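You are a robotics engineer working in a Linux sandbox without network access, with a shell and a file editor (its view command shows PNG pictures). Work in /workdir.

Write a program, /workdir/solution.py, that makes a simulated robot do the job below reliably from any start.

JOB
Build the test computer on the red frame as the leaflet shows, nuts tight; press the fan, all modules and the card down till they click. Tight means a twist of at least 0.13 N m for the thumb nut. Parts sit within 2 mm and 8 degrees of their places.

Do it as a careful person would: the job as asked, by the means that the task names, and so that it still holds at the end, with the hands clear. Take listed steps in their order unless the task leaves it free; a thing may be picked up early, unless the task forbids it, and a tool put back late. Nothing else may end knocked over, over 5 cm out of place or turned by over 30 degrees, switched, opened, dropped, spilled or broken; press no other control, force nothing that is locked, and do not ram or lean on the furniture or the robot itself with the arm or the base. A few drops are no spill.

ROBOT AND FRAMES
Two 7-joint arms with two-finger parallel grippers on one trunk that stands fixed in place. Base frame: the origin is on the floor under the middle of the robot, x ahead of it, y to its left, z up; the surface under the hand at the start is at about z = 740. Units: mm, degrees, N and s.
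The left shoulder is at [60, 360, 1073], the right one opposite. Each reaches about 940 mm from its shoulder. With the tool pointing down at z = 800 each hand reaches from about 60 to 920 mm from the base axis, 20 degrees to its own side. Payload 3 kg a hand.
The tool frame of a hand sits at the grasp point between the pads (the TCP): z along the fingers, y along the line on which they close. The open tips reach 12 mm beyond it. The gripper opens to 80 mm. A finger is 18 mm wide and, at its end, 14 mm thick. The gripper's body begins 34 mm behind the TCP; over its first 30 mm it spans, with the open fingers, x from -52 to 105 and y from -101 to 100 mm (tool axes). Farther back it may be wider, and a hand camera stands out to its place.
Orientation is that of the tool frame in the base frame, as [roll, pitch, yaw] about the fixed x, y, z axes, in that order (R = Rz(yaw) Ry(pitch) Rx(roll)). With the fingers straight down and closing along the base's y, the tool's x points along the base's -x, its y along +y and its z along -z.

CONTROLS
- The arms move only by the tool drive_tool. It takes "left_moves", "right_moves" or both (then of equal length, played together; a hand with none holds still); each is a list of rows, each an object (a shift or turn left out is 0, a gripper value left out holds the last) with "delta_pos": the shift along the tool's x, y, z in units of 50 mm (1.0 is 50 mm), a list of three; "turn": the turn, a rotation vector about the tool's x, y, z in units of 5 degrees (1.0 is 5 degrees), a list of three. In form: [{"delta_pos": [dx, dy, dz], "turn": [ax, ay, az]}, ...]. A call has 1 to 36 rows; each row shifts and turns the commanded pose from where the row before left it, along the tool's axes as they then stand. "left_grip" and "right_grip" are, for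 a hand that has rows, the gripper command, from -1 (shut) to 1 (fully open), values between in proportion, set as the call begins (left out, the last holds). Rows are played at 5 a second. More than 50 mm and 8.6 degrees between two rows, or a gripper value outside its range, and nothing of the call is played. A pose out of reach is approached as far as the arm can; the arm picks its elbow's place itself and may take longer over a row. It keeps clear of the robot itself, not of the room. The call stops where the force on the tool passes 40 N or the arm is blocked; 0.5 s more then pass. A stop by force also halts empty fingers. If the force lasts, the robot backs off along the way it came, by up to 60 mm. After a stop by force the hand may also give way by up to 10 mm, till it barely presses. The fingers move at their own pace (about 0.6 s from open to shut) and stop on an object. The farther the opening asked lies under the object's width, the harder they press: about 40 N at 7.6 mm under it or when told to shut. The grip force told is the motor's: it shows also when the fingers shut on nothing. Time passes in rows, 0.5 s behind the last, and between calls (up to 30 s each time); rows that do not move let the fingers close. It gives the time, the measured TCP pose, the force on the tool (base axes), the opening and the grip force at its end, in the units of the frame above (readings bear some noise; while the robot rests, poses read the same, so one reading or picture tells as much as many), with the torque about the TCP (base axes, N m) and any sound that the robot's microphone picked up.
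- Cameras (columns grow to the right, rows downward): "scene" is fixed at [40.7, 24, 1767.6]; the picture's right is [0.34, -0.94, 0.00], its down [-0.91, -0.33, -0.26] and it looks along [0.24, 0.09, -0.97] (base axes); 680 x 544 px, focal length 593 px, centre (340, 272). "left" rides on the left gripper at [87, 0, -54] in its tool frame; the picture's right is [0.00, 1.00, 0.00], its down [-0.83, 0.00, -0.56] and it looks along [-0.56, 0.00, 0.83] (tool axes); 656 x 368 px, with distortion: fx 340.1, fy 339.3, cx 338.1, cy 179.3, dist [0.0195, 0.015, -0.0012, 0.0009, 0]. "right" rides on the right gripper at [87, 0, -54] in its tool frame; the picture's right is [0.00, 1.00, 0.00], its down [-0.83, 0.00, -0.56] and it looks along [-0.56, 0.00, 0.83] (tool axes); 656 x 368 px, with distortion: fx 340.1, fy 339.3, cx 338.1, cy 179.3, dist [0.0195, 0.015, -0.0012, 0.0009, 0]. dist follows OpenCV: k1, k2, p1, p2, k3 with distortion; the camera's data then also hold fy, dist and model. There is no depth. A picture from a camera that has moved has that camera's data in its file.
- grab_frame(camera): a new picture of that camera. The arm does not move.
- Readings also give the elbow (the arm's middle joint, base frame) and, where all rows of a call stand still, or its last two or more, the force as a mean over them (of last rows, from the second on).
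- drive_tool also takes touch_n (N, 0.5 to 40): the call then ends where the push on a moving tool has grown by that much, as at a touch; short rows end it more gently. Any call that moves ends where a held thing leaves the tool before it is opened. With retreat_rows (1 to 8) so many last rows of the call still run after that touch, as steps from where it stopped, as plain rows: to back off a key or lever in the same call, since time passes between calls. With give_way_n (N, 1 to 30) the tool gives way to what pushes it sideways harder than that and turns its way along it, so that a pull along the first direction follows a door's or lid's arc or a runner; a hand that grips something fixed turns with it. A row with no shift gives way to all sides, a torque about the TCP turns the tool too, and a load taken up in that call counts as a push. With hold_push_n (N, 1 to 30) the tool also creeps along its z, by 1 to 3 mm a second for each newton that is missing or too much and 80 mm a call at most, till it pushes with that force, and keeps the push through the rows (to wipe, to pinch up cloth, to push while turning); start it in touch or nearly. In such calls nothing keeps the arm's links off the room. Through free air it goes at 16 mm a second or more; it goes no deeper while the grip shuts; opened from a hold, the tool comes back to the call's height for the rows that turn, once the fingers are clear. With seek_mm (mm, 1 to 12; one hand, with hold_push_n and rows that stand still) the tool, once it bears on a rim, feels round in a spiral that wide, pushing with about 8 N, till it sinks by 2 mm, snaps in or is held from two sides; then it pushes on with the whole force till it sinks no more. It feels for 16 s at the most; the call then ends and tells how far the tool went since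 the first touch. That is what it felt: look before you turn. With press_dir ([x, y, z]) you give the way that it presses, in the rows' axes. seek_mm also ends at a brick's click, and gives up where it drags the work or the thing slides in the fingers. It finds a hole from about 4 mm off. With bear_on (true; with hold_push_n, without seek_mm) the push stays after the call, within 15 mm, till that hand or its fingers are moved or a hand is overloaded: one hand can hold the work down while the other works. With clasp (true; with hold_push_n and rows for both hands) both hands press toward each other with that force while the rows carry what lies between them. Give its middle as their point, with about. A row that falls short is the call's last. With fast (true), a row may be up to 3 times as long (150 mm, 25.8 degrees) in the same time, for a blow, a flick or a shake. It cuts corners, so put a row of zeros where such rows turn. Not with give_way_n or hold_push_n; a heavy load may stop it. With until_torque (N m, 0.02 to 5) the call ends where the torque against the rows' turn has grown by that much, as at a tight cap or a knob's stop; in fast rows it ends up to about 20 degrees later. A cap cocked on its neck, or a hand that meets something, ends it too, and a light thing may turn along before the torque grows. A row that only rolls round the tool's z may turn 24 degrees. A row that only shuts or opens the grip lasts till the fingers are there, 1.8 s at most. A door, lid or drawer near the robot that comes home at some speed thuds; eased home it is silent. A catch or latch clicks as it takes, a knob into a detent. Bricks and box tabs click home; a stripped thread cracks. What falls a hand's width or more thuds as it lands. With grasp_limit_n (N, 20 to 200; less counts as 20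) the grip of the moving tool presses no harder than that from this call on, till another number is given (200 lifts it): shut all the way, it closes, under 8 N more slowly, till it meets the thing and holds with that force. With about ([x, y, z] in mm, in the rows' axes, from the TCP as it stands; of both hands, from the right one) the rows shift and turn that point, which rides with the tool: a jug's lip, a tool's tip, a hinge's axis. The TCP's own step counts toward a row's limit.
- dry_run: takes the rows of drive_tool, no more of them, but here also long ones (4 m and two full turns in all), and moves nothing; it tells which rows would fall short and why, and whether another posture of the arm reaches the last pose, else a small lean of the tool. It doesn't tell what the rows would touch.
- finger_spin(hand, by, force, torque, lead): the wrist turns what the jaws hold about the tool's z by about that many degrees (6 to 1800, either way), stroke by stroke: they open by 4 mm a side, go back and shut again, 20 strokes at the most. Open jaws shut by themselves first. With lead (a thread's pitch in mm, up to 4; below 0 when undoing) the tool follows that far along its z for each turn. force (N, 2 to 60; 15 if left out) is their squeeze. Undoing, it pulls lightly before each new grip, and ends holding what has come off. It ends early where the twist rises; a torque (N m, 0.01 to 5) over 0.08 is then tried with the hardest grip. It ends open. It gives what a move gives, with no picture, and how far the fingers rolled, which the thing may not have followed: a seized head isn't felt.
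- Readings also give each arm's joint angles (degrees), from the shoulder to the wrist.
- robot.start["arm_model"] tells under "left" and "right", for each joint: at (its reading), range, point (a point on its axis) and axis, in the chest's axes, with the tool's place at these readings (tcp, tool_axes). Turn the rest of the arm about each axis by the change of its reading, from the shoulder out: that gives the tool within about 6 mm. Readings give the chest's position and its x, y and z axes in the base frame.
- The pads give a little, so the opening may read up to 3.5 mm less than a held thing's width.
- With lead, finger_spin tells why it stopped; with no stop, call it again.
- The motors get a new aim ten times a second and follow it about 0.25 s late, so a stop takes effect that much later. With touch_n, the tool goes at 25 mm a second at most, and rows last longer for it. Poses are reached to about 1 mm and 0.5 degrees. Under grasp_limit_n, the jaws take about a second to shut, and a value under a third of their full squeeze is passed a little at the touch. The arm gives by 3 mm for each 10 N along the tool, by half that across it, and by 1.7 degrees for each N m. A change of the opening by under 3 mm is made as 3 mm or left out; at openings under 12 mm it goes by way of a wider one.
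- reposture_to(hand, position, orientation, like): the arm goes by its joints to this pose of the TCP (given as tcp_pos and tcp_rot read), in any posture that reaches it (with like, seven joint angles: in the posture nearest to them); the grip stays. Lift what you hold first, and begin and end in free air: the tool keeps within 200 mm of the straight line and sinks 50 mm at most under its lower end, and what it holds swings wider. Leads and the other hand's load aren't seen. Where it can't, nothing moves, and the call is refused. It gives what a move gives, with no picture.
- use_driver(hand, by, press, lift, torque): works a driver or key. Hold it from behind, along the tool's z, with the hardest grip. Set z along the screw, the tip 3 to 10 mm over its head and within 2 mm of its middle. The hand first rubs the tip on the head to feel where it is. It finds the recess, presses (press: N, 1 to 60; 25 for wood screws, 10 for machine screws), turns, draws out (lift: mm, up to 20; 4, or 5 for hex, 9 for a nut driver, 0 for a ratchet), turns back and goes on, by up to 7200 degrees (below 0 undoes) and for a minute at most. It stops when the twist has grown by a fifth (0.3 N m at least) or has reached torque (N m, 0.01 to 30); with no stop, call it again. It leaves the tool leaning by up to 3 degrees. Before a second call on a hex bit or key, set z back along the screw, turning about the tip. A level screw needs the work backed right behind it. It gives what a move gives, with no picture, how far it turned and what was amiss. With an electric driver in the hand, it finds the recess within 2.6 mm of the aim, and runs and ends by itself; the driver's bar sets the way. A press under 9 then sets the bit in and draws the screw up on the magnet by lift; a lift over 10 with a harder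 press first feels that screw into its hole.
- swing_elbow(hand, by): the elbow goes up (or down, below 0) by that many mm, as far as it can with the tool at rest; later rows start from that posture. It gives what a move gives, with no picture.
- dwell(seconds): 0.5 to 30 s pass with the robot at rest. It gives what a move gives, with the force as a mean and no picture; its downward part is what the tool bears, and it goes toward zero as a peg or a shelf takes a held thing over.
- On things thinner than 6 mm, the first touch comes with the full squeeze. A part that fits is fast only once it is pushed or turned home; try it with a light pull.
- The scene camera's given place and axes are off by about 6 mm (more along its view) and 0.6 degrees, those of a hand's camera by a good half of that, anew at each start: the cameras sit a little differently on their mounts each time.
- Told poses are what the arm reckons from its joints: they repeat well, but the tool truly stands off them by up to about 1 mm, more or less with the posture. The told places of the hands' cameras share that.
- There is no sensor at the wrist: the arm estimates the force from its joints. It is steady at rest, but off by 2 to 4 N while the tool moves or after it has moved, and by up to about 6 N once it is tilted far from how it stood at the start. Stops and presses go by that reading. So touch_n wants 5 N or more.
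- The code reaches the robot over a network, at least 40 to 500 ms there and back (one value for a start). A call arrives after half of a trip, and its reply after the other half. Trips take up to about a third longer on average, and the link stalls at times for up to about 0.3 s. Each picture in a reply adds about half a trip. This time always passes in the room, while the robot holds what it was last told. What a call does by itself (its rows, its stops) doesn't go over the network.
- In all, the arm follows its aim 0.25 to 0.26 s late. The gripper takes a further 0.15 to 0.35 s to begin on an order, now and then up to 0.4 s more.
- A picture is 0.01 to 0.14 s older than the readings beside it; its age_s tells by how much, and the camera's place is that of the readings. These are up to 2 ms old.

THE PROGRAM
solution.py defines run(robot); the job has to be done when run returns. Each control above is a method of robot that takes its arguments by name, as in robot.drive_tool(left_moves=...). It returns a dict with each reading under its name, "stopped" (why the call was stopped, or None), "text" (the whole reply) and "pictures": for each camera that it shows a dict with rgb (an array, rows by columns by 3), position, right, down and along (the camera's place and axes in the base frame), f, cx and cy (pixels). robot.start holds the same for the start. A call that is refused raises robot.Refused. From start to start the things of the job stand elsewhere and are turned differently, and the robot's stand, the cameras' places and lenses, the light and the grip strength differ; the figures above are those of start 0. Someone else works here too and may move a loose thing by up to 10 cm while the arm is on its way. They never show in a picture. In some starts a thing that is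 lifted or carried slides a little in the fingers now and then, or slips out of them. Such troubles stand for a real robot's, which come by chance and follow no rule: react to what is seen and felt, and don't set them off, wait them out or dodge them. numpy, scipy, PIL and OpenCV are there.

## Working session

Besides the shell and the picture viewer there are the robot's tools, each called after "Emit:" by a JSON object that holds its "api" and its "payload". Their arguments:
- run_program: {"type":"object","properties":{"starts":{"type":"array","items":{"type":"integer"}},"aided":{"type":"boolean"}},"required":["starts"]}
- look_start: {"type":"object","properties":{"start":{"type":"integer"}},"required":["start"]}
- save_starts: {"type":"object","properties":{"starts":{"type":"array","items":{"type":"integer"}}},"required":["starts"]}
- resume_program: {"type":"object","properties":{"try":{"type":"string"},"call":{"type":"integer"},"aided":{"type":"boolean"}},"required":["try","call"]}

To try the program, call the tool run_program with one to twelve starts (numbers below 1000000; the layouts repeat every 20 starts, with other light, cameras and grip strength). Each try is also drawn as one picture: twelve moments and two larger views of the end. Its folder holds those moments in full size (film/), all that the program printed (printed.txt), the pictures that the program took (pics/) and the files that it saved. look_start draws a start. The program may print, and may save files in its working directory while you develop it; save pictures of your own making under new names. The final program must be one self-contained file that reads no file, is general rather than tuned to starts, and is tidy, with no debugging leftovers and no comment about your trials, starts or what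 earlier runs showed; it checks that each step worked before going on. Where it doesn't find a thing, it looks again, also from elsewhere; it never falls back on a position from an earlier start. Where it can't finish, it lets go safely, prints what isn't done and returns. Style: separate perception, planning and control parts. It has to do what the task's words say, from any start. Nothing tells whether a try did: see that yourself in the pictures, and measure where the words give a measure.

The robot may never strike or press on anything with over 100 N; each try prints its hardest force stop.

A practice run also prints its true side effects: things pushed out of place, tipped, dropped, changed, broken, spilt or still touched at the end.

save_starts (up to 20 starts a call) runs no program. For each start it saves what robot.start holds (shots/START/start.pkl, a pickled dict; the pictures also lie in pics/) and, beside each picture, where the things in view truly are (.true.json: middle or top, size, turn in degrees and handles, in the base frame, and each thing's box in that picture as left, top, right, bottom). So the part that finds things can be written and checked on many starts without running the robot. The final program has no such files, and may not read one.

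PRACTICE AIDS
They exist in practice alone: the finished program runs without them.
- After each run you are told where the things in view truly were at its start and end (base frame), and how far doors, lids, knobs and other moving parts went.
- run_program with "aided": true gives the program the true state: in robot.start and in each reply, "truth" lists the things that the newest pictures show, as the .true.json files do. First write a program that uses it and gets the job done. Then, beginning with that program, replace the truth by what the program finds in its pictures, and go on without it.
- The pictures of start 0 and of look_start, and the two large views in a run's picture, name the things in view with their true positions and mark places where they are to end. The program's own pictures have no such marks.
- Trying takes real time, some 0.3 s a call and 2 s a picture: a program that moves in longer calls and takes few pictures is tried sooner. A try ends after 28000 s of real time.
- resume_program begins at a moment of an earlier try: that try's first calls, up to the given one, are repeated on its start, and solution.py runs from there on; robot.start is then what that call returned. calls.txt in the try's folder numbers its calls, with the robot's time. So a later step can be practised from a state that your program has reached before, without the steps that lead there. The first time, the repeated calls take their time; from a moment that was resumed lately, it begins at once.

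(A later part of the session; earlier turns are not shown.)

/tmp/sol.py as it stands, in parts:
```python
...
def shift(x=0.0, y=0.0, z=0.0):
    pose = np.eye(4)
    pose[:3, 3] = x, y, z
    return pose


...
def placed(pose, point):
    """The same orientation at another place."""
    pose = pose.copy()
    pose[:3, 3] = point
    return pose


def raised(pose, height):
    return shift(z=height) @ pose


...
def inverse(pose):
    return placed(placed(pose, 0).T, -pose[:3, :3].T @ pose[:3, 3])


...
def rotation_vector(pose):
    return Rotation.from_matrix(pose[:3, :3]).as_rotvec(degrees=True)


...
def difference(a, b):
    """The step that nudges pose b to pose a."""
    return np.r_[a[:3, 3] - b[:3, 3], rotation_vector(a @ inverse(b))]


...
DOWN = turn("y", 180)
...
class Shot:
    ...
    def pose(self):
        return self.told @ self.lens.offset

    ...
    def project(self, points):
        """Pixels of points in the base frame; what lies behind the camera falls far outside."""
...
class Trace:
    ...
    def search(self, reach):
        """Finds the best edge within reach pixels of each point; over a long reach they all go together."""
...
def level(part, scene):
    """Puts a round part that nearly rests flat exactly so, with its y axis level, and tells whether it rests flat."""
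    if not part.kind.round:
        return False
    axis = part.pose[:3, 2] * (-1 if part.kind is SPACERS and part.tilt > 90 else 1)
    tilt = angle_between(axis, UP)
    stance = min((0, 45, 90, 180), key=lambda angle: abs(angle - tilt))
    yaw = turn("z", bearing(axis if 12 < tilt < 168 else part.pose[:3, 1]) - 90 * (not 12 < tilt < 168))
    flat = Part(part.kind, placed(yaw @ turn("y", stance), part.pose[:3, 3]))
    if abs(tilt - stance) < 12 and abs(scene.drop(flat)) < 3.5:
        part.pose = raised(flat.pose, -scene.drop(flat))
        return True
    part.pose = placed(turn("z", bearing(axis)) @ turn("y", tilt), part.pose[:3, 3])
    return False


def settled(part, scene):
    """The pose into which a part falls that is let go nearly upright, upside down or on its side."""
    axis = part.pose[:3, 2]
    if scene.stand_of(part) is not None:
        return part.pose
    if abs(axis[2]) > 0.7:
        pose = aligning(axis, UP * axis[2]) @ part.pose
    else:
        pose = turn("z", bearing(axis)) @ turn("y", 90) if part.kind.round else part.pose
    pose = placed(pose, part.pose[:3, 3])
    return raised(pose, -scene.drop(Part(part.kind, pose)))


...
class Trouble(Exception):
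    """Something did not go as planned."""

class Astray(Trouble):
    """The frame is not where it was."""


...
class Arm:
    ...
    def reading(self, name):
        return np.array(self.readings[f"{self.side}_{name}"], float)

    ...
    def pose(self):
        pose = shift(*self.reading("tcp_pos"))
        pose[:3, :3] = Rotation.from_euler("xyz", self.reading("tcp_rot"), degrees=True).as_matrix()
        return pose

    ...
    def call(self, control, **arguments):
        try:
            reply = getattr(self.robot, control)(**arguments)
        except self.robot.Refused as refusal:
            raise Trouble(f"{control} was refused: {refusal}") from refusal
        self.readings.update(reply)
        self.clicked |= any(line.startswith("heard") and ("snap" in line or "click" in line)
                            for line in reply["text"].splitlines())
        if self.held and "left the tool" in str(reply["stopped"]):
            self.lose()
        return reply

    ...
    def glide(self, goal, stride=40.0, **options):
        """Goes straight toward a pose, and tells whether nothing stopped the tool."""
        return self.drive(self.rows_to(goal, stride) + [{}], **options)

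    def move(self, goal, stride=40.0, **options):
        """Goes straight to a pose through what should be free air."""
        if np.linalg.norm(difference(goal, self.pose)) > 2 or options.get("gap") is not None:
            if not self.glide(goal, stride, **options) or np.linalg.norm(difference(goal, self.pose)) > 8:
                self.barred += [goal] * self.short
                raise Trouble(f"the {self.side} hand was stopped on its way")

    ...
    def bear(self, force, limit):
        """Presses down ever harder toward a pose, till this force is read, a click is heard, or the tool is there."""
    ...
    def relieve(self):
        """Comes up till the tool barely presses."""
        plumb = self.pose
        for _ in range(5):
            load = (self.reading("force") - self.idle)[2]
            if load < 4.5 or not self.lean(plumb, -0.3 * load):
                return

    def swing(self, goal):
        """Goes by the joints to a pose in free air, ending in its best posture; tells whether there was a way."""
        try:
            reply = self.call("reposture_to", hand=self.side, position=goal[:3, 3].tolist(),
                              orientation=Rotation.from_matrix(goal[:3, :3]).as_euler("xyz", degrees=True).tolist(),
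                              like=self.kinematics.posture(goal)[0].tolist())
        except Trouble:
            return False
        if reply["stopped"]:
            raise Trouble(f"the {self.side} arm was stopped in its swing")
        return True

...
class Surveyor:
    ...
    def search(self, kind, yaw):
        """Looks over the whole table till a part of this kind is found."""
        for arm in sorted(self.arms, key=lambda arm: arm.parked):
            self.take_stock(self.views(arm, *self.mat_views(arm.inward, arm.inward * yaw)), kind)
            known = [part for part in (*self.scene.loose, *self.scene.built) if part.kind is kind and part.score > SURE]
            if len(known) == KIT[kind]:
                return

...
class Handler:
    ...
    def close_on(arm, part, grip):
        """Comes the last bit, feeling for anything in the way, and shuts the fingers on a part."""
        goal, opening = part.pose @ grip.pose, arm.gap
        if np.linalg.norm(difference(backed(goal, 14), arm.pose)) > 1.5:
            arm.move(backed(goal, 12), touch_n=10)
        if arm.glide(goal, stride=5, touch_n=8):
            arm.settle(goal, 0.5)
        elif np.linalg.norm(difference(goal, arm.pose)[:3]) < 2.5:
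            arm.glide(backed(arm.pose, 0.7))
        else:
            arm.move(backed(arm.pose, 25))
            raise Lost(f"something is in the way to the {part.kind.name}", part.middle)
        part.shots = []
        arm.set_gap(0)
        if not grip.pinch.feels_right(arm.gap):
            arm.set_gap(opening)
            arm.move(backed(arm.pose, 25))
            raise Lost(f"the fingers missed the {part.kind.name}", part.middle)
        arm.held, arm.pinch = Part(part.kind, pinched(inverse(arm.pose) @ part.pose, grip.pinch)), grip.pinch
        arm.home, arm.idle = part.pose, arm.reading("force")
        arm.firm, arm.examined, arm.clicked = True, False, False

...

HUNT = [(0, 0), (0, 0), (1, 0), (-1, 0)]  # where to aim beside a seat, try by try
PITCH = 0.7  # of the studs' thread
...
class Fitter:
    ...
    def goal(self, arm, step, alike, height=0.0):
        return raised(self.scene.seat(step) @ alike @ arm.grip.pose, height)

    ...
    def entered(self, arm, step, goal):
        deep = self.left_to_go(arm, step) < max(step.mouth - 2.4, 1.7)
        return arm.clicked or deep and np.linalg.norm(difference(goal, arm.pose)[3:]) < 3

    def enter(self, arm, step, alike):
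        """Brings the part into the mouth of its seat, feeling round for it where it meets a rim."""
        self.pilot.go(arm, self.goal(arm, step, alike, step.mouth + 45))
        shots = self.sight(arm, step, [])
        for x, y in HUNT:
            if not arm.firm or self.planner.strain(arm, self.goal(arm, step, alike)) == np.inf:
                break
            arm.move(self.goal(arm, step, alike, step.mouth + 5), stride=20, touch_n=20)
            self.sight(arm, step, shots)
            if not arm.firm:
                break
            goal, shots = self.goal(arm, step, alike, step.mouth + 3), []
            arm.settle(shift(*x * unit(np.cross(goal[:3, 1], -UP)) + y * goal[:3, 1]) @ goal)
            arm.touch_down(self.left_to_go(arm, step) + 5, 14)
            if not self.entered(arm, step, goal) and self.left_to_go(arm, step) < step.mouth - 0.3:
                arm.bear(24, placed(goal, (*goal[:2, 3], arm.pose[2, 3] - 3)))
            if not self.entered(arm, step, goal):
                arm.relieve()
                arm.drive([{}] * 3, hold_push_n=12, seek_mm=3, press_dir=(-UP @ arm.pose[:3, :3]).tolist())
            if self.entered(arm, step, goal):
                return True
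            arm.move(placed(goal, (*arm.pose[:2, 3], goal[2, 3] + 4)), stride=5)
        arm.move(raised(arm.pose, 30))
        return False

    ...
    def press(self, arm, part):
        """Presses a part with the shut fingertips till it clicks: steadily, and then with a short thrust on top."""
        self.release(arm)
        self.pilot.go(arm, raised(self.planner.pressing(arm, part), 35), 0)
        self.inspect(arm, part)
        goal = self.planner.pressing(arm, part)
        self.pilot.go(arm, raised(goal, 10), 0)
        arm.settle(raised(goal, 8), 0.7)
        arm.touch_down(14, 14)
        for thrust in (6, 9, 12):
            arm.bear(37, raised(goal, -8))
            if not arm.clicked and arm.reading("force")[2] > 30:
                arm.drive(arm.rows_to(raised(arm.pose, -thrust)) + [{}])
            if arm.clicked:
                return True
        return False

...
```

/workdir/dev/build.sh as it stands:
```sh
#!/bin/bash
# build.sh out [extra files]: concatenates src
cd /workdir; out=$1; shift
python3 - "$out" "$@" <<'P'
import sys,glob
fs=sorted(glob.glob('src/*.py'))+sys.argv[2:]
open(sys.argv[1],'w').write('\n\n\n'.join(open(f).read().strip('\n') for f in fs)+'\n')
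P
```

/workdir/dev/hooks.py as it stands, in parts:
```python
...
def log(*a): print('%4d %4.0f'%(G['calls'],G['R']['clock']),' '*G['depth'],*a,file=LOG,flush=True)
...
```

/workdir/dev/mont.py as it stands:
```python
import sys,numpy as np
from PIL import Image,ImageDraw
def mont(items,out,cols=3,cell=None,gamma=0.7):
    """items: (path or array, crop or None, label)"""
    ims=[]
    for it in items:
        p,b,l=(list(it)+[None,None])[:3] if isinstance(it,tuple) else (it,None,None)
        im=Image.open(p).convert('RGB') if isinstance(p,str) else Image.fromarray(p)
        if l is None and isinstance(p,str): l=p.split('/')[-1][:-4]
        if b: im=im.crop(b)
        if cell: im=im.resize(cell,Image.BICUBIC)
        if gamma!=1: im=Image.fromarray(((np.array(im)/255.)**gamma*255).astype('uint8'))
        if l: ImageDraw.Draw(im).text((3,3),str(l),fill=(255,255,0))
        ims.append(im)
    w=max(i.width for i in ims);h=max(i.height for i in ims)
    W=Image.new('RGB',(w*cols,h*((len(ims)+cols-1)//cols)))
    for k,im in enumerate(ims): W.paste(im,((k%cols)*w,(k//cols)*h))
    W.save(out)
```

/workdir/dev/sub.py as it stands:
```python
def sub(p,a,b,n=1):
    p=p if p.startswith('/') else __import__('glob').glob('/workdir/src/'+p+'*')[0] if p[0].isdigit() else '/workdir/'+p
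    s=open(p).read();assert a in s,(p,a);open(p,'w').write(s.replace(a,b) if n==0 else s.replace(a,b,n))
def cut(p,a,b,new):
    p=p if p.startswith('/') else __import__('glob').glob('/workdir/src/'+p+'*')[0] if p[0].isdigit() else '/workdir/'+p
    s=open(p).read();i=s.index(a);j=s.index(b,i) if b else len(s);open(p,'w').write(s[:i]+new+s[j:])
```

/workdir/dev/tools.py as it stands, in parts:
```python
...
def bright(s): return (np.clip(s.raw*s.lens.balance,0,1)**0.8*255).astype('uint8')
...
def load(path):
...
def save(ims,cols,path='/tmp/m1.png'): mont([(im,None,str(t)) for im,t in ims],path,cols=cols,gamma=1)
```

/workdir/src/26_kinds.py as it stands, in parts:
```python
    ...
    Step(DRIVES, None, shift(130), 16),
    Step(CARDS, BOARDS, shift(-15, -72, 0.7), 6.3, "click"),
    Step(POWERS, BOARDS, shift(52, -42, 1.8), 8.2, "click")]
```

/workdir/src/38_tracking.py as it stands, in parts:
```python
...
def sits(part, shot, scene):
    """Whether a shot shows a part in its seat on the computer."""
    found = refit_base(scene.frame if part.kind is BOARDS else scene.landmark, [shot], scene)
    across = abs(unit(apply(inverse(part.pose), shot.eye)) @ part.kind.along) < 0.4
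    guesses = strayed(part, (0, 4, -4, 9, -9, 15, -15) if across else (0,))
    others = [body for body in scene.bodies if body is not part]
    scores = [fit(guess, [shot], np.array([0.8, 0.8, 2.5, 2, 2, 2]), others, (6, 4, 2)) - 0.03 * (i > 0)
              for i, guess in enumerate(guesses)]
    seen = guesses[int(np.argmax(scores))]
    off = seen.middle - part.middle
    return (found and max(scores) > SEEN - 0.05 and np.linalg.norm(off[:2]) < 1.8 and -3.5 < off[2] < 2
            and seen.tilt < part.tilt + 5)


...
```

```bash
cd /workdir && sed -n '/step 10 /,$p' runs/034_start120/log.txt | grep -v " base \|REFUSED" | cut -c1-170 | sed 's/(the readings are.*//' | head -150
```

```text
 309  744  === step 10 clock cell real 1325
 309  744   take cell [ 414.5 -175.2  758.5] t0 left cost 4.0 lean 22 open 16  
 313  755   reloc cell 0.49 [ 2.1  0.3 -0.1  0.5  0.2  0.8] t0 TRUE[-0.6 -0.  -0.4] t2 y0.0
 313  755   take cell [ 416.6 -175.   758.4] t0 left cost 5.2 lean 30 open 16  
 315  758   reloc cell 0.53 [-0.4 -0.3  0.1 -0.2  0.2 -0.3] t0 TRUE[-0.2  0.2 -0.5] t2 y0.0
 317  761   reloc cell 0.44 [ 0.  -0.  -0.   0.   0.   0.1] t0 TRUE[-0.3  0.3 -0.5] t2 y0.0
 319  764   closed gap 2.0 [-0.2  0.1  0.5] F [2.8 2.7 2.4]
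 321  766   held 0.28 [ 0.2 -0.   0.1  0.  -0.  -0. ] [10.1 -0.  25.5] ends True
 321  766   EXAMINE firm True
 325  773   SEEK 0.57 0 [0. 0. 0. 0. 0. 0.]
 326  773   held 0.59 [ 0.2 -0.  -0.   0.  -0.1 -0. ] [10.3 -0.  25.5] ends True
 326  773   examined False True True
 330  782   held 0.38 [ 0.3  0.   0.1  0.  -0.1  0. ] [10.2  0.  25.5] ends True
 332  786   held 0.29 [-0. -0.  0.  0.  0. -0.] [10.1  0.  25.5] ends True
 336  794   touch_down 1 left 10.6 (-0.2 -0.4|-0.1 0.2 0.11)  -> left 0.2 (-0.1 -0.7|-0.1 0.2 0.11) F[-1.   0.7 -1.7] gap 2.0
 340  798   sits True 0.56 [-0.  -0.2  1. ] t30.1 TRUE[-0.1 -1.1 -0.6] t27 y-89.0
 340  798  === step 13 memory module real 1391
 340  798   take module [461.4 -30.3 764.1] t0 left cost 1.7 lean 0 open 18  
 344  806   reloc module 0.72 [-0.1  0.2 -0.1 -0.   0.4 -0. ] t0 TRUE[-0.4  0.1 -0. ] t0 y0.0
 346  809   reloc module 0.60 [ 0.1 -0.1  0.  -0.3 -0.2 -0. ] t0 TRUE[-0.5  0.2 -0. ] t0 y0.0
 348  812   closed gap 4.7 [ 0.2 -0.4  0.1] F [ 1.1 -1.   1.2]
 350  814   held 0.65 [-0.   0.  -0.  -0.   0.2  0.2] [ 0.3  0.  39.6] ends True
 350  814   EXAMINE firm True
 353  819   SEEK 0.39 0 [ 0.8  0.   2.2  0.   0.5 -0. ]
 354  819   held 0.60 [-0.4 -0.  -0.1 -0.1  0.8  0.1] [ 0.7  0.  41.7] ends False
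 354  819   examined True True False
 358  829   held 0.71 [-0.   0.  -0.1 -0.   0.3  0.1] [ 0.3  0.  39.6] ends True
 360  832   held 0.58 [ 0.  -0.  -0.  -0.1 -0.   0.2] [ 0.3 -0.  39.5] ends True
 365  840   touch_down 1 left 8.9 (0.0 0.3|0.3 -0.0 -0.21)  -> left 3.6 (0.5 0.1|0.3 -0.0 -0.21) F[-1.  -0.9 -3.2] gap 4.7
 368  844   bear 3 left 3.4 (1.4 -0.2|0.1 -0.1 0.09) F[-4.   4.5 20.6] gap 4.7
 376  855   sits True 0.76 [ 0.2 -0.3 -0.2] t0.8 TRUE[-0.2 -0.8 -0.1] t1 y-89.0
 379  861   touch_down 1 [-0.2  0.1  7.3 -0.   0.3  0.1]  -> [ 1.1  0.3  0.7 -0.2 -0.   0.1] F[ 0.8 -0.6 -1.7] gap 0.0
 385  869   bear 6 [ 0.6  0.8 -1.1 -0.2 -0.   0.3] F[-1.2  6.8 36.8] gap 0.0
 386  870   ! drive_tool ['stopped in row 2 (left hand): the force on the tool passed its limit at 43 N 
 391  877   ! drive_tool ['stopped in row 3 (left hand): the force on the tool passed its limit at 40 N 
 391  877   bear 5 [ 1.2  0.4 -0.8 -0.2 -0.3  0.1] F[-0.1  0.3 -1. ] gap 0.0
 395  882   ! drive_tool ['heard: snap']
 395  882   bear 4 [ 1.2 -0.4 -2.5 -0.1 -0.1  0.1] F[-0.4  1.2 27. ] gap 0.0
 401  889   sits True 0.85 [-0.2 -0.2 -0.3] t0.3 TRUE[-0.4 -0.7  0.4] t1 y-90.0
 401  889  === step 14 memory module real 1574
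 401  889   take module [461.8 -76.2 764.1] t0 left cost 3.2 lean 0 open 18  
 405  896   reloc module 0.76 [-0.7  0.1  0.  -0.   0.5  0. ] t0 TRUE[-0.2  0.1 -0.1] t0 y0.0
 407  899   reloc module 0.70 [ 0.3 -0.1  0.2 -0.3 -0.2 -0. ] t0 TRUE[-0.4  0.1 -0.3] t0 y0.0
 409  902   closed gap 4.7 [0.4 0.2 0.2] F [-1.6  1.2  1.2]
 411  904   held 0.58 [ 0.2 -0.  -0.   0.  -0.   0. ] [ 0.4 -0.  39.6] ends True
 411  904   EXAMINE firm True
 415  910   SEEK 0.38 0 [ 0.1  0.1  0.9  0.1 -0.5 -0. ]
 416  910   held 0.57 [-0.2 -0.  -0.1 -0.   0.4  0. ] [ 0.2  0.1 40.4] ends True
 416  910   examined False True True
 420  920   held 0.61 [ 0.3  0.  -0.1  0.   0.2  0.1] [ 0.4  0.  39.6] ends True
 422  924   held 0.71 [ 0.1 -0.  -0.1  0.   0.  -0. ] [ 0.5  0.  39.5] ends True
 425  930   touch_down 1 left 9.3 (0.1 -0.1|-0.1 -0.1 0.05)  -> left 3.4 (0.6 -0.5|-0.2 0.0 0.05) F[-0.4  1.5 -0.9] gap 4.7
 429  935   bear 4 left 3.1 (1.4 -0.0|-0.0 0.0 0.05) F[-2.9  3.5 19.9] gap 4.7
 438  948   sits True 0.71 [ 0.2 -0.5 -0.5] t1.4 TRUE[-0.4 -1.   0.1] t1 y-90.0
 441  955   touch_down 1 [-0.1 -0.4  8.3  0.1  0.1 -0.4]  -> [ 0.5 -0.4  0.7 -0.1  0.2 -0.4] F[ 0.2  2.5 -1.5] gap 0.0
 449  966   ! drive_tool ['stopped in row 2 (left hand): the force on the tool passed its limit at 40 N 
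 449  966   bear 8 [ 0.2  0.4 -0.5  0.1 -0.1 -0. ] F[0.1 3.  3.3] gap 0.0
 456  975   ! drive_tool ['stopped in row 2 (left hand): the force on the tool passed its limit at 42 N 
 456  975   bear 7 [ 0.8  0.1 -0.4 -0.4 -0.2 -0.1] F[-0.1  0.8  1.8] gap 0.0
 463  984   ! drive_tool ['stopped in row 2 (left hand): the force on the tool passed its limit at 40 N 
 463  984   bear 7 [ 1.2 -0.4 -0.4 -0.2 -0.3 -0. ] F[0.5 1.3 2.4] gap 0.0
 466  988   TROUBLE Trouble the memory module does not get fast
 468  989   sits True 0.81 [-0.5 -0.2 -1.8] t1.9 TRUE[-1.5  0.3 -1.8] t3 y-90.0
 472  996   touch_down 1 [ 0.1 -0.2  8.3 -0.4  0.   0. ]  -> [ 1.5 -0.1 -0.7 -0.7 -0.2 -0.1] F[-0.7  3.3 10.5] gap 0.0
 477 1003   bear 5 [ 1.  -0.3 -0.9 -0.1 -0.1  0. ] F[ 2.3  4.5 36.3] gap 0.0
 478 1004   ! drive_tool ['stopped in row 2 (left hand): the force on the tool passed its limit at 52 N 
 482 1009   ! drive_tool ['heard: snap']
 482 1009   bear 4 [ 1.7 -1.  -2.9  0.2 -0.2  0. ] F[ 0.8  2.6 27.5] gap 0.0
 487 1015   sits True 0.78 [-0.2 -0.3 -0.7] t1.4 TRUE[-1.2 -0.8  0.4] t2 y-90.0
 487 1015  === step 15 drive real 1842
 487 1015   take drive [ 466.7 -132.2  783.6] t0 left cost 0.2 lean 0 open 20  
 491 1023   reloc drive 0.45 [-0.5 -0.  -0.7 -0.1  0.1  0.1] t0 TRUE[-0.3  0.1  0.1] t0 y-90.0
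 493 1026   reloc drive 0.65 [-0.   0.1  0.3  0.2 -0.1 -0.1] t0 TRUE[-0.2  0.2 -0.2] t0 y-90.0
 496 1030   closed gap 7.0 [0.2 0.1 0. ] F [-1.1 -0.3  1.4]
 498 1032   held 0.76 [-0.3  0.  -0.   0.  -0.2  0.1] [-0.5  0.  64. ] ends True
 498 1032   EXAMINE firm True
 502 1042   SEEK 0.76 0 [ 0.9  0.4  0.6 -0.1  0.2 -0. ]
 503 1042   held 0.82 [-0.9 -0.1 -0.1 -0.1  0.1 -0.2] [-0.5  0.3 64.4] ends True
 503 1042   examined False True True
 507 1053   held 0.64 [-0.2  0.  -0.   0.  -0.2  0.1] [-0.4  0.  64. ] ends True
 509 1057   held 0.61 [ 0.  0. -0. -0.  0.  0.] [-0.4  0.  63.9] ends True
 513 1064   touch_down 1 left 18.9 (0.0 -0.5|-0.3 -0.0 -0.17)  -> left 0.8 (-0.1 -0.3|0.2 0.3 -0.06) F[ 1.4  1.1 -1.1] gap 7.0
 517 1068   sits True 0.68 [-0.1 -0.4  1. ] t0.4 TRUE[-0.6 -0.3  0.8] t0 y-90.0
 517 1068  === step 16 card real 1908
 517 1068   take card [ 366.  -140.3  752.2] t91 left cost 11.2 lean 16 open 29  handover
 521 1084   reloc card 0.64 [ 0.2  0.5  1.4 -1.1  0.3 -0.3] t91 
 523 1087   reloc card 0.60 [ 0.1 -0.1 -0.2  0.2  0.1 -0. ] t91 
 528 1094   closed gap 14.4 [-0.3 -0.   0.1] F [-0.2 -0.4 -3.7]
 535 1106   held 0.48 [ 0.2 -0.2 -0.7 -0.3  1.7  0.1] [ 26.7 -40.2  27.8] 
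 546 1124   closed gap 0.8 [-0.2 -0.2 -0.3] F [ 0.3 -0.8 -0.7]
 551 1133   held 0.69 [ 0.1 -0.  -0.  -0.   0.4 -0.1] [-14.2  -0.   50.8] ends True
 551 1133   EXAMINE firm True
 557 1144   SEEK 0.82 0 [-1.1 -0.1  0.7 -0.3 -0.3  0. ]
 558 1144   held 0.66 [0.4 0.1 0.  0.2 0.1 0. ] [-14.9   0.   51.5] ends True
 558 1144   examined False True True
 562 1153   held 0.72 [ 0.1  0.  -0.  -0.1  0.5 -0.1] [-14.1   0.   50.8] ends True
 564 1156   held 0.73 [-0.1  0.  -0.1  0.  -0.   0. ] [-14.2   0.   50.8] ends True
 566 1161   touch_down 1 left 10.1 (0.2 0.0|0.1 -0.2 0.21)  -> left 7.2 (-0.0 0.4|0.5 -0.2 0.31) F[-0.8  0.4  0.3] gap 0.8
 567 1178   ! drive_tool ['the right tool went since the first touch: [-1.8, -2.0, -1.9]']
 567 1178   after seek False left 4.9 (-1.3 -1.8|0.3 -0.6 0.91) F[ 5.5 -4.3  6.8] gap 0.8
 568 1180   TROUBLE Trouble the right hand was stopped on its way
 569 1180   held 0.39 [-0.5 -0.  -0.1 -0.   1.1 -0.1] [-14.7  -0.   50.7] ends True
 571 1181   held 0.66 [ 0.   0.   0.   0.  -0.1 -0. ] [-14.7  -0.   50.7] ends True
 573 1186   held 0.60 [-0.   0.  -0.   0.  -0.1  0.1] [-14.7  -0.   50.7] ends True
 576 1193   touch_down 1 left 8.8 (0.3 0.3|0.1 -0.1 0.20)  -> left 5.7 (0.2 0.8|0.7 -0.0 0.20) F[1.4 0.9 0.7] gap 0.8
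 581 1199   bear 5 left 3.3 (0.7 -1.4|-0.1 0.1 0.11) F[ -0.1 -11.4  23.2] gap 0.8
 590 1212   sits False 0.70 [ 1.7 -1.6  1.4] t7.4 
 594 1218   sits False 0.08 [ 0.4 -1.5 -1.6] t2.6 
 596 1221   sits False 0.18 [ 0.8  0.8 -0.2] t0.9 
 596 1221   TROUBLE Lost the card does not sit in its seat
 602 1237   stock - [] +  n 18
 602 1237   take card [338.9 193.8 802. ] t7 left cost 1.8 lean 14 open 14  
 604 1241   reloc card 0.64 [-0.1  0.4 -1.2  1.4  0.  -0.1] t8 
 606 1244   reloc card 0.67 [ 0.2 -0.   0.4 -0.  -0.2  0. ] t8 
 608 1247   closed gap 0.8 [-0.   0.1 -0.1] F [-1.8 -1.4 -1.3]
 610 1249   held 0.75 [ 0.   0.   0.  -0.   0.1  0.1] [-11.    0.   49.8] ends True
 610 1249   EXAMINE firm True
 614 1257   SEEK 0.82 0 [ 0.6  0.  -0.   0.4 -0.7  0.1]
 615 1257   held 0.60 [-0.4 -0.1 -0.1 -0.2  1.  -0.2] [-10.8  -0.   49.7] ends True
 615 1257   examined False True True
 619 1266   held 0.71 [ 0.2  0.  -0.1  0.   0.2  0.1] [-10.9   0.   49.8] ends True
 621 1270   held 0.73 [-0.1 -0.  -0.  -0.  -0.1 -0. ] [-10.9   0.   49.8] ends True
 623 1274   touch_down 1 left 9.5 (-0.1 -0.0|0.1 0.0 0.03)  -> left 5.1 (0.3 -0.4|0.1 0.1 0.05) F[-1.8  2.4  1. ] gap 0.8
 627 1279   bear 4 left 3.9 (0.6 0.3|0.1 -0.2 0.11) F[-2.7  3.8 24.1] gap 0.8
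 629 1298   ! drive_tool ['the left tool went since the first touch: [0.6, 4.0, -1.1]']
 629 1298   after seek True left 2.8 (-0.8 4.7|0.8 1.2 -0.30) F[3.3 4.7 6.2] gap 0.8
 631 1301   bear 2 left 1.5 (-0.2 4.1|0.2 0.2 -0.14) F[ 0.5  4.  20.1] gap 0.8
 639 1311   sits False 0.64 [-0.6  1.8  1.2] t4.9 
 643 1320   sits False 0.66 [-0.4  2.1  1.2] t3.3 
 645 1323   sits True 0.63 [-0.3  0.9  1.2] t2.2 
 649 1331   touch_down 1 [-0.1 -0.3  7.8 -0.1 -0.1 -0.2]  -> [ 1.1 -0.4  4.2 -0.5 -0.  -0.2] F[1.  1.7 1.5] gap 0.0
 653 1337   ! drive_tool ['heard: snap']
 653 1337   bear 4 [ 1.  -4.1  0.  -0.3 -0.4  0.1] F[  0.1 -12.   26.7] gap 0.0
 658 1342   sits True 0.81 [-0.5  0.5  1. ] t1.3 
 658 1342  === step 17 power module real 2385
 658 1342   take module [273.2 -88.  768. ] t0 left cost 0.0 lean 0 open 23  
 661 1348   reloc module 0.65 [ 0.5 -1.   0.1 -0.5 -0.2  0.2] t0 
 663 1352   reloc module 0.65 [-0.1 -0.7  0.2 -0.2  0.  -0. ] t0 
 665 1355   closed gap 9.4 [ 0.   0.3 -0.4] F [ 1.2  3.  -0.6]
 667 1357   held 0.64 [ 0.5 -0.  -0.4  0.1 -0.1 -0.1] [ 0.4 -0.  35.2] ends True
 667 1357   EXAMINE firm True
 671 1364   SEEK 0.48 0 [ 1.5 -0.   0.1  0.1  0.9  0. ]
 672 1364   held 0.57 [-1.  -0.  -0.5 -0.1 -0.7  0.1] [ 0.9 -0.  34.8] ends True
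 672 1364   examined False True True
 676 1373   held 0.60 [ 0.3  0.  -0.5  0.1 -0.5  0. ] [ 0.2  0.  35.2] ends True
 678 1377   held 0.59 [ 0.4  0.  -0.2 -0.   0.3  0.1] [ 0.6  0.  34.9] ends True
 681 1383   touch_down 1 left 11.4 (0.2 -0.1|0.3 -0.3 0.15)  -> left 4.2 (0.3 -0.5|0.3 -0.2 0.15) F[ 0.9  1.1 -2.5] gap 9.0
 684 1387   ! drive_tool ['heard: snap']
 684 1387   bear 3 left 0.4 (0.3 -0.9|-0.6 0.0 0.05) F[-4.   4.3 17.2] gap 9.0
 689 1393   sits True 0.62 [-0.  -0.5  0.1] t0.3 
```

```bash
cd /workdir && for r in 031_start122 031_start126 031_start133 032_start129; do echo "-- $r"; sed -n '/step 16 /,/step 17/p' runs/$r/log.txt | grep "touch_down\|bear\|seek\|snap\|sits\|closed\|since" | head -12 | cut -c1-170; done; sed -n '/step 16 /,/step 17/p' runs/034_start120/log.txt | grep " base " | cut -c1-120; cat dev/dm.py | head -20; dev/py dev/dm.py 'd0(353|415|557|671|564|573|590|621|639|645)_[xhs]' 5 034_start120
```

```text
-- 031_start122
 349  532   closed gap 0.0 [ 8.4 -0.9 24.2] F [-0.8 -0.4 -0.2]
 365  560   closed gap 15.0 [ 0.3 -0.5  0.4] F [-2.2  0.6 -1.5]
 381  584   closed gap 18.7 [ 0.4 -0.3 -0.2] F [-1.9  0.4  0.7]
 393  603   closed gap 0.9 [ 0.  -0.1  0.3] F [-1.3 -0.8 -0.3]
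 405  624   touch_down 1 left 10.4 (0.0 -0.2|0.1 -0.2 -0.10)  -> left 4.8 (0.1 0.1|0.1 -0.3 0.40) F[ 0.3 -0.6  0. ] gap 0.9
 409  629   bear 4 left 0.4 (0.8 -1.5|-0.0 -0.4 0.40) F[-1.5 -3.9 14.1] gap 0.9
 416  636   sits True 0.44 [-0.2 -0.6  0.2] t1.0 
 422  646   closed gap 0.9 [ 0.1  0.1 -0.1] F [-1.1 -1.2  0.5]
 425  649   ! drive_tool ['heard: snap']
 425  649   bear 3 left -0.4 (1.1 -1.2|-0.4 -0.3 -0.11) F[-2.4  1.  24.5] gap 0.9
 431  655   sits True 0.70 [-0.1 -0.3  0.8] t0.6 
-- 031_start126
 477  728   closed gap 18.8 [-0.2 -0.2 -0.4] F [-1.2  0.9  0. ]
 492  753   closed gap 1.0 [-0.  -0.3  0.2] F [ 2.9  0.6 -1.8]
 503  773   touch_down 1 left 10.3 (-0.3 0.2|0.1 0.1 -0.19)  -> left 6.9 (0.7 -0.4|0.3 0.2 -0.19) F[0.8 2.1 1.8] gap 1.0
 504  790   ! drive_tool ['the left tool went since the first touch: [-1.3, -3.6, -3.1]']
 504  790   after seek True left 3.9 (-0.3 -3.4|0.6 -0.4 -0.80) F[3.5 3.  4.5] gap 1.0
 509  796   sits True 0.59 [-0.5 -0.   1.2] t0.8 
 513  803   closed gap 1.0 [-0.1  0.4 -0.1] F [ 1.1  1.2 -0.8]
 518  810   ! drive_tool ['heard: snap']
 518  810   bear 5 left -1.1 (1.0 -0.8|-0.3 -0.5 -0.09) F[-0.6  5.4 25.6] gap 1.0
 524  816   sits True 0.75 [-0.2 -0.1  0.7] t0.3 
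-- 031_start133
 480  737   closed gap 0.8 [-0.4  0.2 -0.1] F [-4.4  2.   0.1]
 496  758   ! drive_tool ['heard: snap']
 496  758   touch_down 1 left 10.8 (0.0 1.3|0.1 -0.1 -0.13)  -> left 6.1 (0.8 2.8|0.8 -0.1 -0.13) F[-2.1 -0.2 -0.1] gap 0.5
 497  776   ! drive_tool ['the right tool went since the first touch: [-3.1, -1.1, -0.4]']
 497  776   after seek False left 5.6 (-0.4 1.0|-0.7 -1.4 0.38) F[-0.7 -0.1  9.2] gap 0.5
 553  890   closed gap 0.8 [-0.1 -0.  -0. ] F [-1.8  1.7  0. ]
-- 032_start129
 652 1423   closed gap 18.8 [ 0.3 -0.2 -0. ] F [1.1 0.9 1. ]
 665 1443   closed gap 0.9 [0.3 0.  0.5] F [ 0.8 -1.7 -0.4]
 677 1464   touch_down 1 left 9.2 (0.2 -0.4|-0.2 0.1 -0.13)  -> left 4.7 (0.0 -0.3|0.1 0.0 -0.03) F[ 0.7 -1.6 -0.6] gap 0.9
 682 1470   ! drive_tool ['heard: snap']
 682 1470   bear 5 left 0.7 (0.5 -0.2|-0.3 -0.4 -0.23) F[ 1.6 -3.3 14.7] gap 0.9
 688 1477   sits True 0.71 [-0.  -0.1  0.3] t0.1 
 562 1153   base board 0.68 [-0.2 -0.3 -0.   0.2] total [-0.8  1.3  0.6  0.3]
 564 1156   base board 0.64 [-0.   0.1 -0.1  0. ] total [-0.8  1.4  0.5  0.3]
 571 1181   base board 0.70 [-15.8   2.3   0.3   0.8] total [-16.6   3.7   0.8   1.1]
 573 1186   base board 0.65 [-0.4  0.  -0.3  0.1] total [-17.    3.7   0.5   1.2]
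 590 1212   base board 0.67 [-0.  0. -0. -0.] total [-17.    3.8   0.4   1.1]
 594 1218   base board 0.63 [ 0.   0.2 -0.1 -0.1] total [-16.9   4.    0.3   1. ]
 596 1221   base board 0.71 [ 0.3 -0.5  0.2  0.1] total [-16.6   3.5   0.6   1.1]
 619 1266   base board 0.71 [-0.2  0.2  0.2  0. ] total [-16.8   3.7   0.8   1.1]
 621 1270   base board 0.63 [0.  0.  0.1 0. ] total [-16.8   3.8   0.9   1.1]
 639 1311   base board 0.78 [-0.2  0.3  0.3 -0.1] total [-17.    4.1   1.3   1. ]
 643 1320   base board 0.66 [-0.1 -0.2 -0.4 -0.1] total [-17.1   3.9   0.9   0.9]
 645 1323   base board 0.77 [ 0.2 -0.   0.   0.1] total [-16.9   3.8   1.    1. ]
 658 1342   base board 0.75 [ 0.3  0.1  0.  -0.1] total [-16.6   3.9   1.    0.9]
import sys,glob,re;sys.path.insert(0,'/workdir/dev')
from mont import mont
from PIL import Image
import numpy as np
d=sys.argv[3] if len(sys.argv)>3 else sorted(glob.glob('/workdir/runs/*'))[-1]
if not d.startswith('/'): d=sorted(glob.glob('/workdir/runs/'+d+'*'))[-1]
fs=[f for f in sorted(glob.glob(d+'/d[0-9]*.jpg')) if re.search(sys.argv[1],f.split('/')[-1])]
cols=int(sys.argv[2]) if len(sys.argv)>2 else 4
w=1900//cols;it=[]
for f in fs[:cols*cols+cols]:
    im=Image.open(f);s=min(w/im.width,w*0.66/im.height);it.append((np.array(im.resize((int(im.width*s),int(im.height*s)),Image.BICUBIC)),None,f.split('/')[-1][:-4]))
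mont(it,'/tmp/m1.png',cols=cols,gamma=1)
```

View /tmp/m1.png

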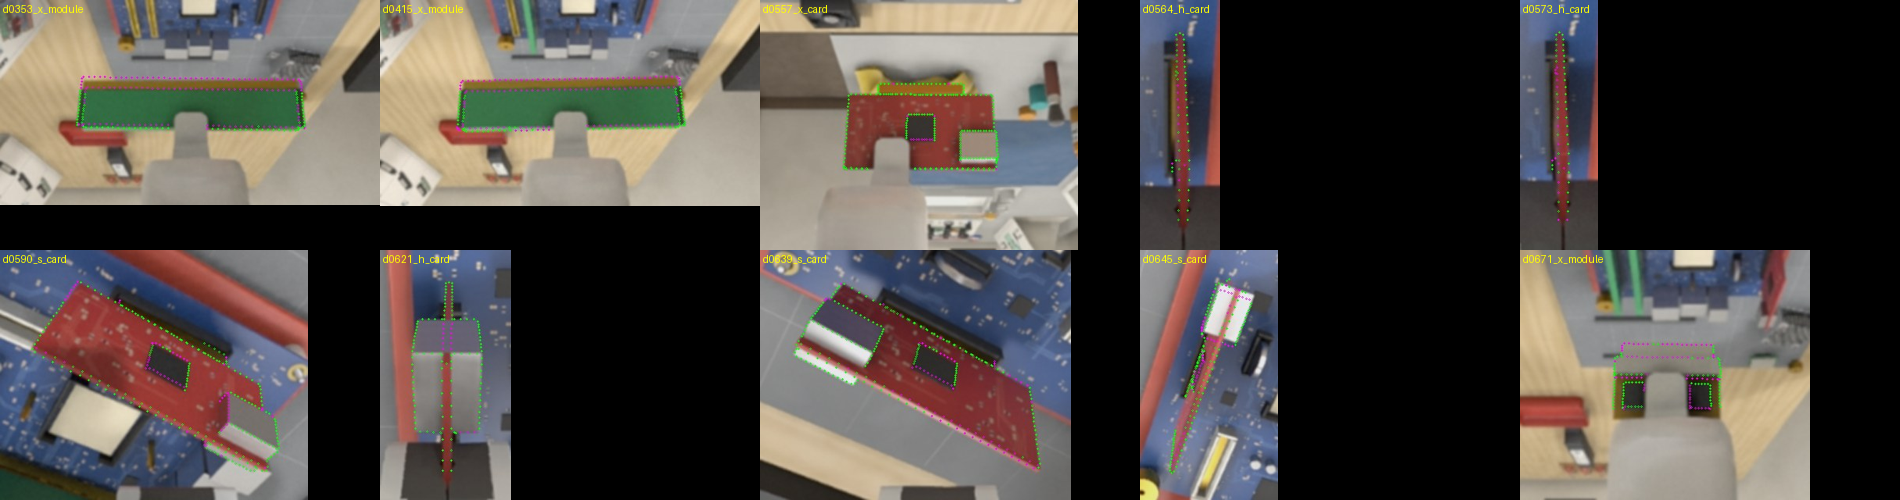

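```bash
cd /workdir && cat > dev/td.py <<'EOF'
import glob,re,sys,collections
D=collections.defaultdict(list)
for f in sorted(glob.glob('/workdir/runs/'+(sys.argv[1] if len(sys.argv)>1 else '03')+'*/log.txt')):
    k=None
    for l in open(f):
        m=re.search(r'=== step (\d+) (.*) real',l)
        if m: k=m[2]
        m=re.search(r'touch_down.*-> left (\S+)',l)
        if m: D[k].append(m[1])
        m=re.search(r' bear \d+ left (\S+)',l)
        if m: D[k][-1]+='b'+m[1]
        m=re.search(r'after seek (\w)\w+ left (\S+)',l)
        if m: D[k][-1]+='s'+m[2]+m[1]
for k,v in D.items(): print(k,':',' '.join(v))
EOF
python3 dev/td.py 03; python3 dev/td.py 027
```

```text
spacer : -0.0 0.4 18.8b14.7b-1.0 -0.1 0.4 19.8s0.2T 0.8 0.4 -0.0 19.2b11.9b0.0 0.4 0.2 0.6 0.4 0.4 0.2 0.6 19.7b19.7s-0.2T 0.5 0.6 -0.4 0.1 -0.0 0.3 -0.4 -0.2 0.8 -0.3 19.2b11.5b-0.4 0.2 18.9b13.0b-0.1 0.6 0.2 -0.1 19.9s-0.3T -1.2 -0.1 0.5 0.3 0.6 20.2s-0.0T -0.3 -0.3 0.2 0.1 -0.3
board : 0.6 0.3 0.7 0.5 0.0 0.1 0.2 1.0
processor : 0.1 0.0 -0.7 0.1 -1.1
clock cell : 0.3 -0.2 -0.2 0.3 -0.2 0.2
heat sink : -0.5 -0.1 -0.4 -0.5 -0.6
fan : 0.0b-1.5 -0.1b-1.6 0.2b-1.3 0.1 0.4
memory module : 5.5b2.0b0.4 2.4b-0.8 4.7b0.9b0.9b0.5b1.5 5.0b4.1b2.0b1.8b1.5b0.9b0.7b-1.4 5.8b2.8b1.1b1.0b0.8b2.1b0.1 5.5b2.7b0.5b0.4b0.4b2.3b2.1b2.0b0.5 3.5b3.2 4.2b2.2 4.2b3.7 3.6b3.4 3.4b3.1
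drive : 0.9 1.0 1.1 0.6 0.8
card : 4.8b0.4b-0.4 6.9s3.9Tb-1.1 6.1s5.6F 4.7b0.7 7.2s4.9F 5.7b3.3 5.1b3.9s2.8Tb1.5
power module : 4.2b2.4 6.4b1.7 4.2b0.5 4.2b0.4
thumb nut : 4.2 3.8 4.0 3.4 3.7 4.1 3.7 4.5 3.8 4.6 3.6 3.6 3.4 5.8b3.1 4.2
```

```bash
cd /workdir && cat > /tmp/a.py <<'EOF'
from tools import *
for n in ('0564','0569','0571','0573'):
    h,s=load('034_start120/held'+n)
for n in ('0562','0564','0571','0573'):
    b,S,sc=load('034_start120/base'+n);print(n,S[-1].tool[:3,3],rotation_vector(S[-1].tool@inverse(DOWN)),b.pose[:3,3])
import json
for f in sorted(glob.glob('/workdir/runs/034_start120/pics/*right.json'))[-14:]: print(f[-20:],json.load(open(f))['position'])
EOF
dev/py /tmp/a.py; sed -n '564,572p' runs/034_start120/calls.txt; grep "^ 56[6-9] " runs/034_start120/log.txt | cut -c1-300
```

```text
0562 [353.  179.8 875.1] [-0.02 -0.12 90.04] [425.28 179.37 771.31]
0564 [352.4 179.7 833.3] [ 0.49  0.13 90.56] [425.08 179.07 771.3 ]
0571 [352.5 179.5 880.6] [ 1.65 -1.19 90.27] [425.07 179.2  771.18]
0573 [336.7 179.6 831.2] [ 1.6  -1.19 90.79] [409.28 181.54 771.47]
/pics/585_right.json [584.4, -125.9, 901.5]
/pics/587_right.json [572.9, -100.8, 880.2]
/pics/597_right.json [569.7, -91.5, 868.8]
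/pics/605_right.json [343.0, -49.7, 1021.6]
/pics/609_right.json [352.5, 93.7, 928.8]
/pics/611_right.json [353.1, 93.3, 887.2]
/pics/616_right.json [348.5, 90.7, 881.9]
/pics/618_right.json [352.5, 91.8, 931.5]
/pics/620_right.json [338.0, 92.1, 882.4]
/pics/638_right.json [263.2, 150.1, 928.1]
/pics/642_right.json [334.5, 195.3, 981.0]
/pics/644_right.json [311.7, 127.1, 964.5]
/pics/662_right.json [437.5, -190.2, 1041.0]
/pics/721_right.json [430.3, -190.1, 1050.0]
564 1181.2 s drive_tool
565 1181.5 s grab_frame
566 1186.2 s drive_tool
567 1186.5 s grab_frame
568 1189.4 s drive_tool
569 1190.5 s drive_tool
570 1192.7 s drive_tool
571 1194.0 s drive_tool
572 1195.3 s drive_tool
 566 1161   touch_down 1 left 10.1 (0.2 0.0|0.1 -0.2 0.21)  -> left 7.2 (-0.0 0.4|0.5 -0.2 0.31) F[-0.8  0.4  0.3] gap 0.8
 567 1178   ! drive_tool ['the right tool went since the first touch: [-1.8, -2.0, -1.9]']
 567 1178   after seek False left 4.9 (-1.3 -1.8|0.3 -0.6 0.91) F[ 5.5 -4.3  6.8] gap 0.8
 568 1180   TROUBLE Trouble the right hand was stopped on its way
 569 1180   held 0.39 [-0.5 -0.  -0.1 -0.   1.1 -0.1] [-14.7  -0.   50.7] ends True
```

```bash
cd /workdir && cat > dev/e.py <<'EOF'
from sub import *
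sub('60','''class Astray(Trouble):''','''class Refusal(Trouble):
    """The robot has refused a call."""


class Astray(Trouble):''')
sub('60','raise Trouble(f"{control} was refused','raise Refusal(f"{control} was refused')
sub('60','''        except Trouble:
            return False''','''        except Refusal:
            return False''')
cut('60','''        if np.linalg.norm(difference(goal, self.pose)) > 2 or options''','''    def settle''','''        if np.linalg.norm(difference(goal, self.pose)) < 2 and options.get("gap") is None:
            return
        for _ in range(2):
            if not self.glide(goal, stride, **options):
                break
            if np.linalg.norm(difference(goal, self.pose)) < 6:
                return
        self.barred += [goal] * self.short
        raise Trouble(f"the {self.side} hand was stopped on its way")

''')
sub('70','arm.glide(goal, stride=5, touch_n=8)','arm.glide(goal, stride=3, touch_n=8)')
sub('75','HUNT = [(0, 0), (0, 0), (1, 0), (-1, 0)]','HUNT = [(0, 0), (0, 0.9), (0, -0.9), (1.3, 0), (-1.3, 0)]')
sub('75','''max(step.mouth - 2.4, 1.7)''','''max(step.mouth - (1.5 if step.fastening == "click" else 2.4), 1.7)''')
sub('75','''            if not self.entered(arm, step, goal):
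                arm.relieve()
                arm.drive''','''            if not self.entered(arm, step, goal) and not step.kind.thin:
                arm.relieve()
                arm.drive''')
sub('75','''                return True
            arm.move(placed(goal''','''                return True
            arm.relieve()
            arm.move(placed(goal''')
sub('75','''            arm.bear(37, raised(goal, -8))
            if not arm.clicked and arm.reading("force")[2] > 30:
''','''            arm.bear(33, raised(goal, -8))
            if not arm.clicked and arm.pose[2, 3] > goal[2, 3] - 8:
''')
sub('75','(6, 9, 12)','(7, 9, 11, 13)')
sub('26','shift(-15, -72, 0.7), 6.3','shift(-15, -72, 0.7), 7.0')
sub('38','''    off = seen.middle - part.middle
''','''    off = (seen.pose - part.pose)[:3, 3]
''')
sub('38','part.tilt + 5','part.tilt + 7')
EOF
dev/py dev/e.py; cat > /tmp/a.py <<'EOF'
from tools import *
import re,collections
D=collections.defaultdict(list)
for f in glob.glob('/workdir/runs/0[23]*/log.txt'):
    prev=''
    for l in open(f):
        m=re.search(r'reloc (\w+) (\S+) .*TRUE\[([^\]]*)\]',l)
        if m and ' take ' in prev: D[m[1]].append((float(m[2]),np.linalg.norm([float(x) for x in m[3].split()][:2])))
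        if ' ! ' not in l and 'REFUSED' not in l: prev=l
for k,v in D.items():
    v=np.array(v);print(k,'good',np.sort(v[v[:,1]<3,0])[:6],(v[:,1]<3).sum(),'bad',np.sort(v[v[:,1]>=3,0]))
ims=[]
for n in ('034_start120/seek0353','034_start120/seek0502','034_start120/seek0671','034_start120/seek0325','034_start127/seek0293'):
    h,s=load(n);px=s.project(h.cloud);lo=np.maximum(px.min(0)-15,0).astype(int);hi=(px.max(0)+15).astype(int)
    im=bright(s)[lo[1]:hi[1],lo[0]:hi[0]];z=min(620/im.shape[1],400/im.shape[0]);ims.append((cv2.resize(im,None,fx=z,fy=z,interpolation=cv2.INTER_CUBIC),n))
save(ims,3)
EOF
dev/py /tmp/a.py; grep -n "MATERIALS = " -A18 src/20_shapes.py
```

```text
spacer good [0.55 0.59 0.59 0.61 0.61 0.62] 88 bad [0.03 0.13 0.15 0.15 0.16 0.18 0.19 0.19 0.19 0.21 0.23 0.23 0.25 0.26 0.26 0.28 0.28 0.28 0.29 0.3  0.34 0.35]
board good [0.62 0.62 0.62 0.63 0.63 0.63] 30 bad []
processor good [0.5  0.54 0.56 0.59 0.66 0.67] 12 bad []
cell good [0.38 0.38 0.39 0.42 0.44 0.49] 23 bad [0.17 0.26 0.26 0.28 0.29 0.31 0.35 0.41 0.44 0.45 0.46 0.47 0.56 0.66]
sink good [0.54 0.58 0.61 0.62 0.67 0.67] 6 bad [0.37]
fan good [0.51 0.88 0.88 0.9  0.92 0.93] 6 bad []
module good [0.01 0.49 0.68 0.7  0.72 0.72] 16 bad [0.13 0.25 0.26 0.28 0.29 0.31 0.33 0.34 0.49]
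drive good [0.34 0.35 0.38 0.45 0.76] 5 bad []
nut good [0.5  0.57 0.58 0.59 0.6  0.61] 46 bad []
7:MATERIALS = {
8-    "black": ((-0.25, 0.45), (-0.25, 0.3), (0.0, 0.36)),
9-    "grey": ((-0.12, 0.12), (-0.15, 0.15), (0.12, 0.62)),
10-    "metal": ((-0.12, 0.22), (-0.3, 0.15), (0.14, 2.0)),
11-    "steel": ((-0.12, 0.22), (-0.3, 0.15), (0.3, 2.0)),
12-    "white": ((-0.08, 0.16), (-0.24, 0.1), (0.17, 2.0)),
13-    "hole": ((-1.0, 1.2), (-1.5, 1.0), (0.0, 0.9)),
14-    "red": ((0.5, 2.5), (-0.5, 0.3), (0.12, 2.0)),
15-    "blue": ((-1.2, -0.12), (0.2, 1.2), (0.08, 2.0)),
16-    "green": ((-2.0, -0.25), (-0.9, -0.05), (0.08, 2.0)),
17-    "gold": ((0.0, 0.55), (-3.0, -0.6), (0.12, 2.0)),
18-    "ring": ((0.0, 0.4), (-1.2, -0.2), (0.3, 2.0)),
19-}
20-MATERIAL_NAMES = list(MATERIALS)
21-SHINY = [MATERIAL_NAMES.index(name) for name in ("gold", "ring")]
22-
23-
24-def box(x, y, z, material, traced=True):
25-    """A box from three (low, high) ranges; a single number r stands for (-r, r).
```

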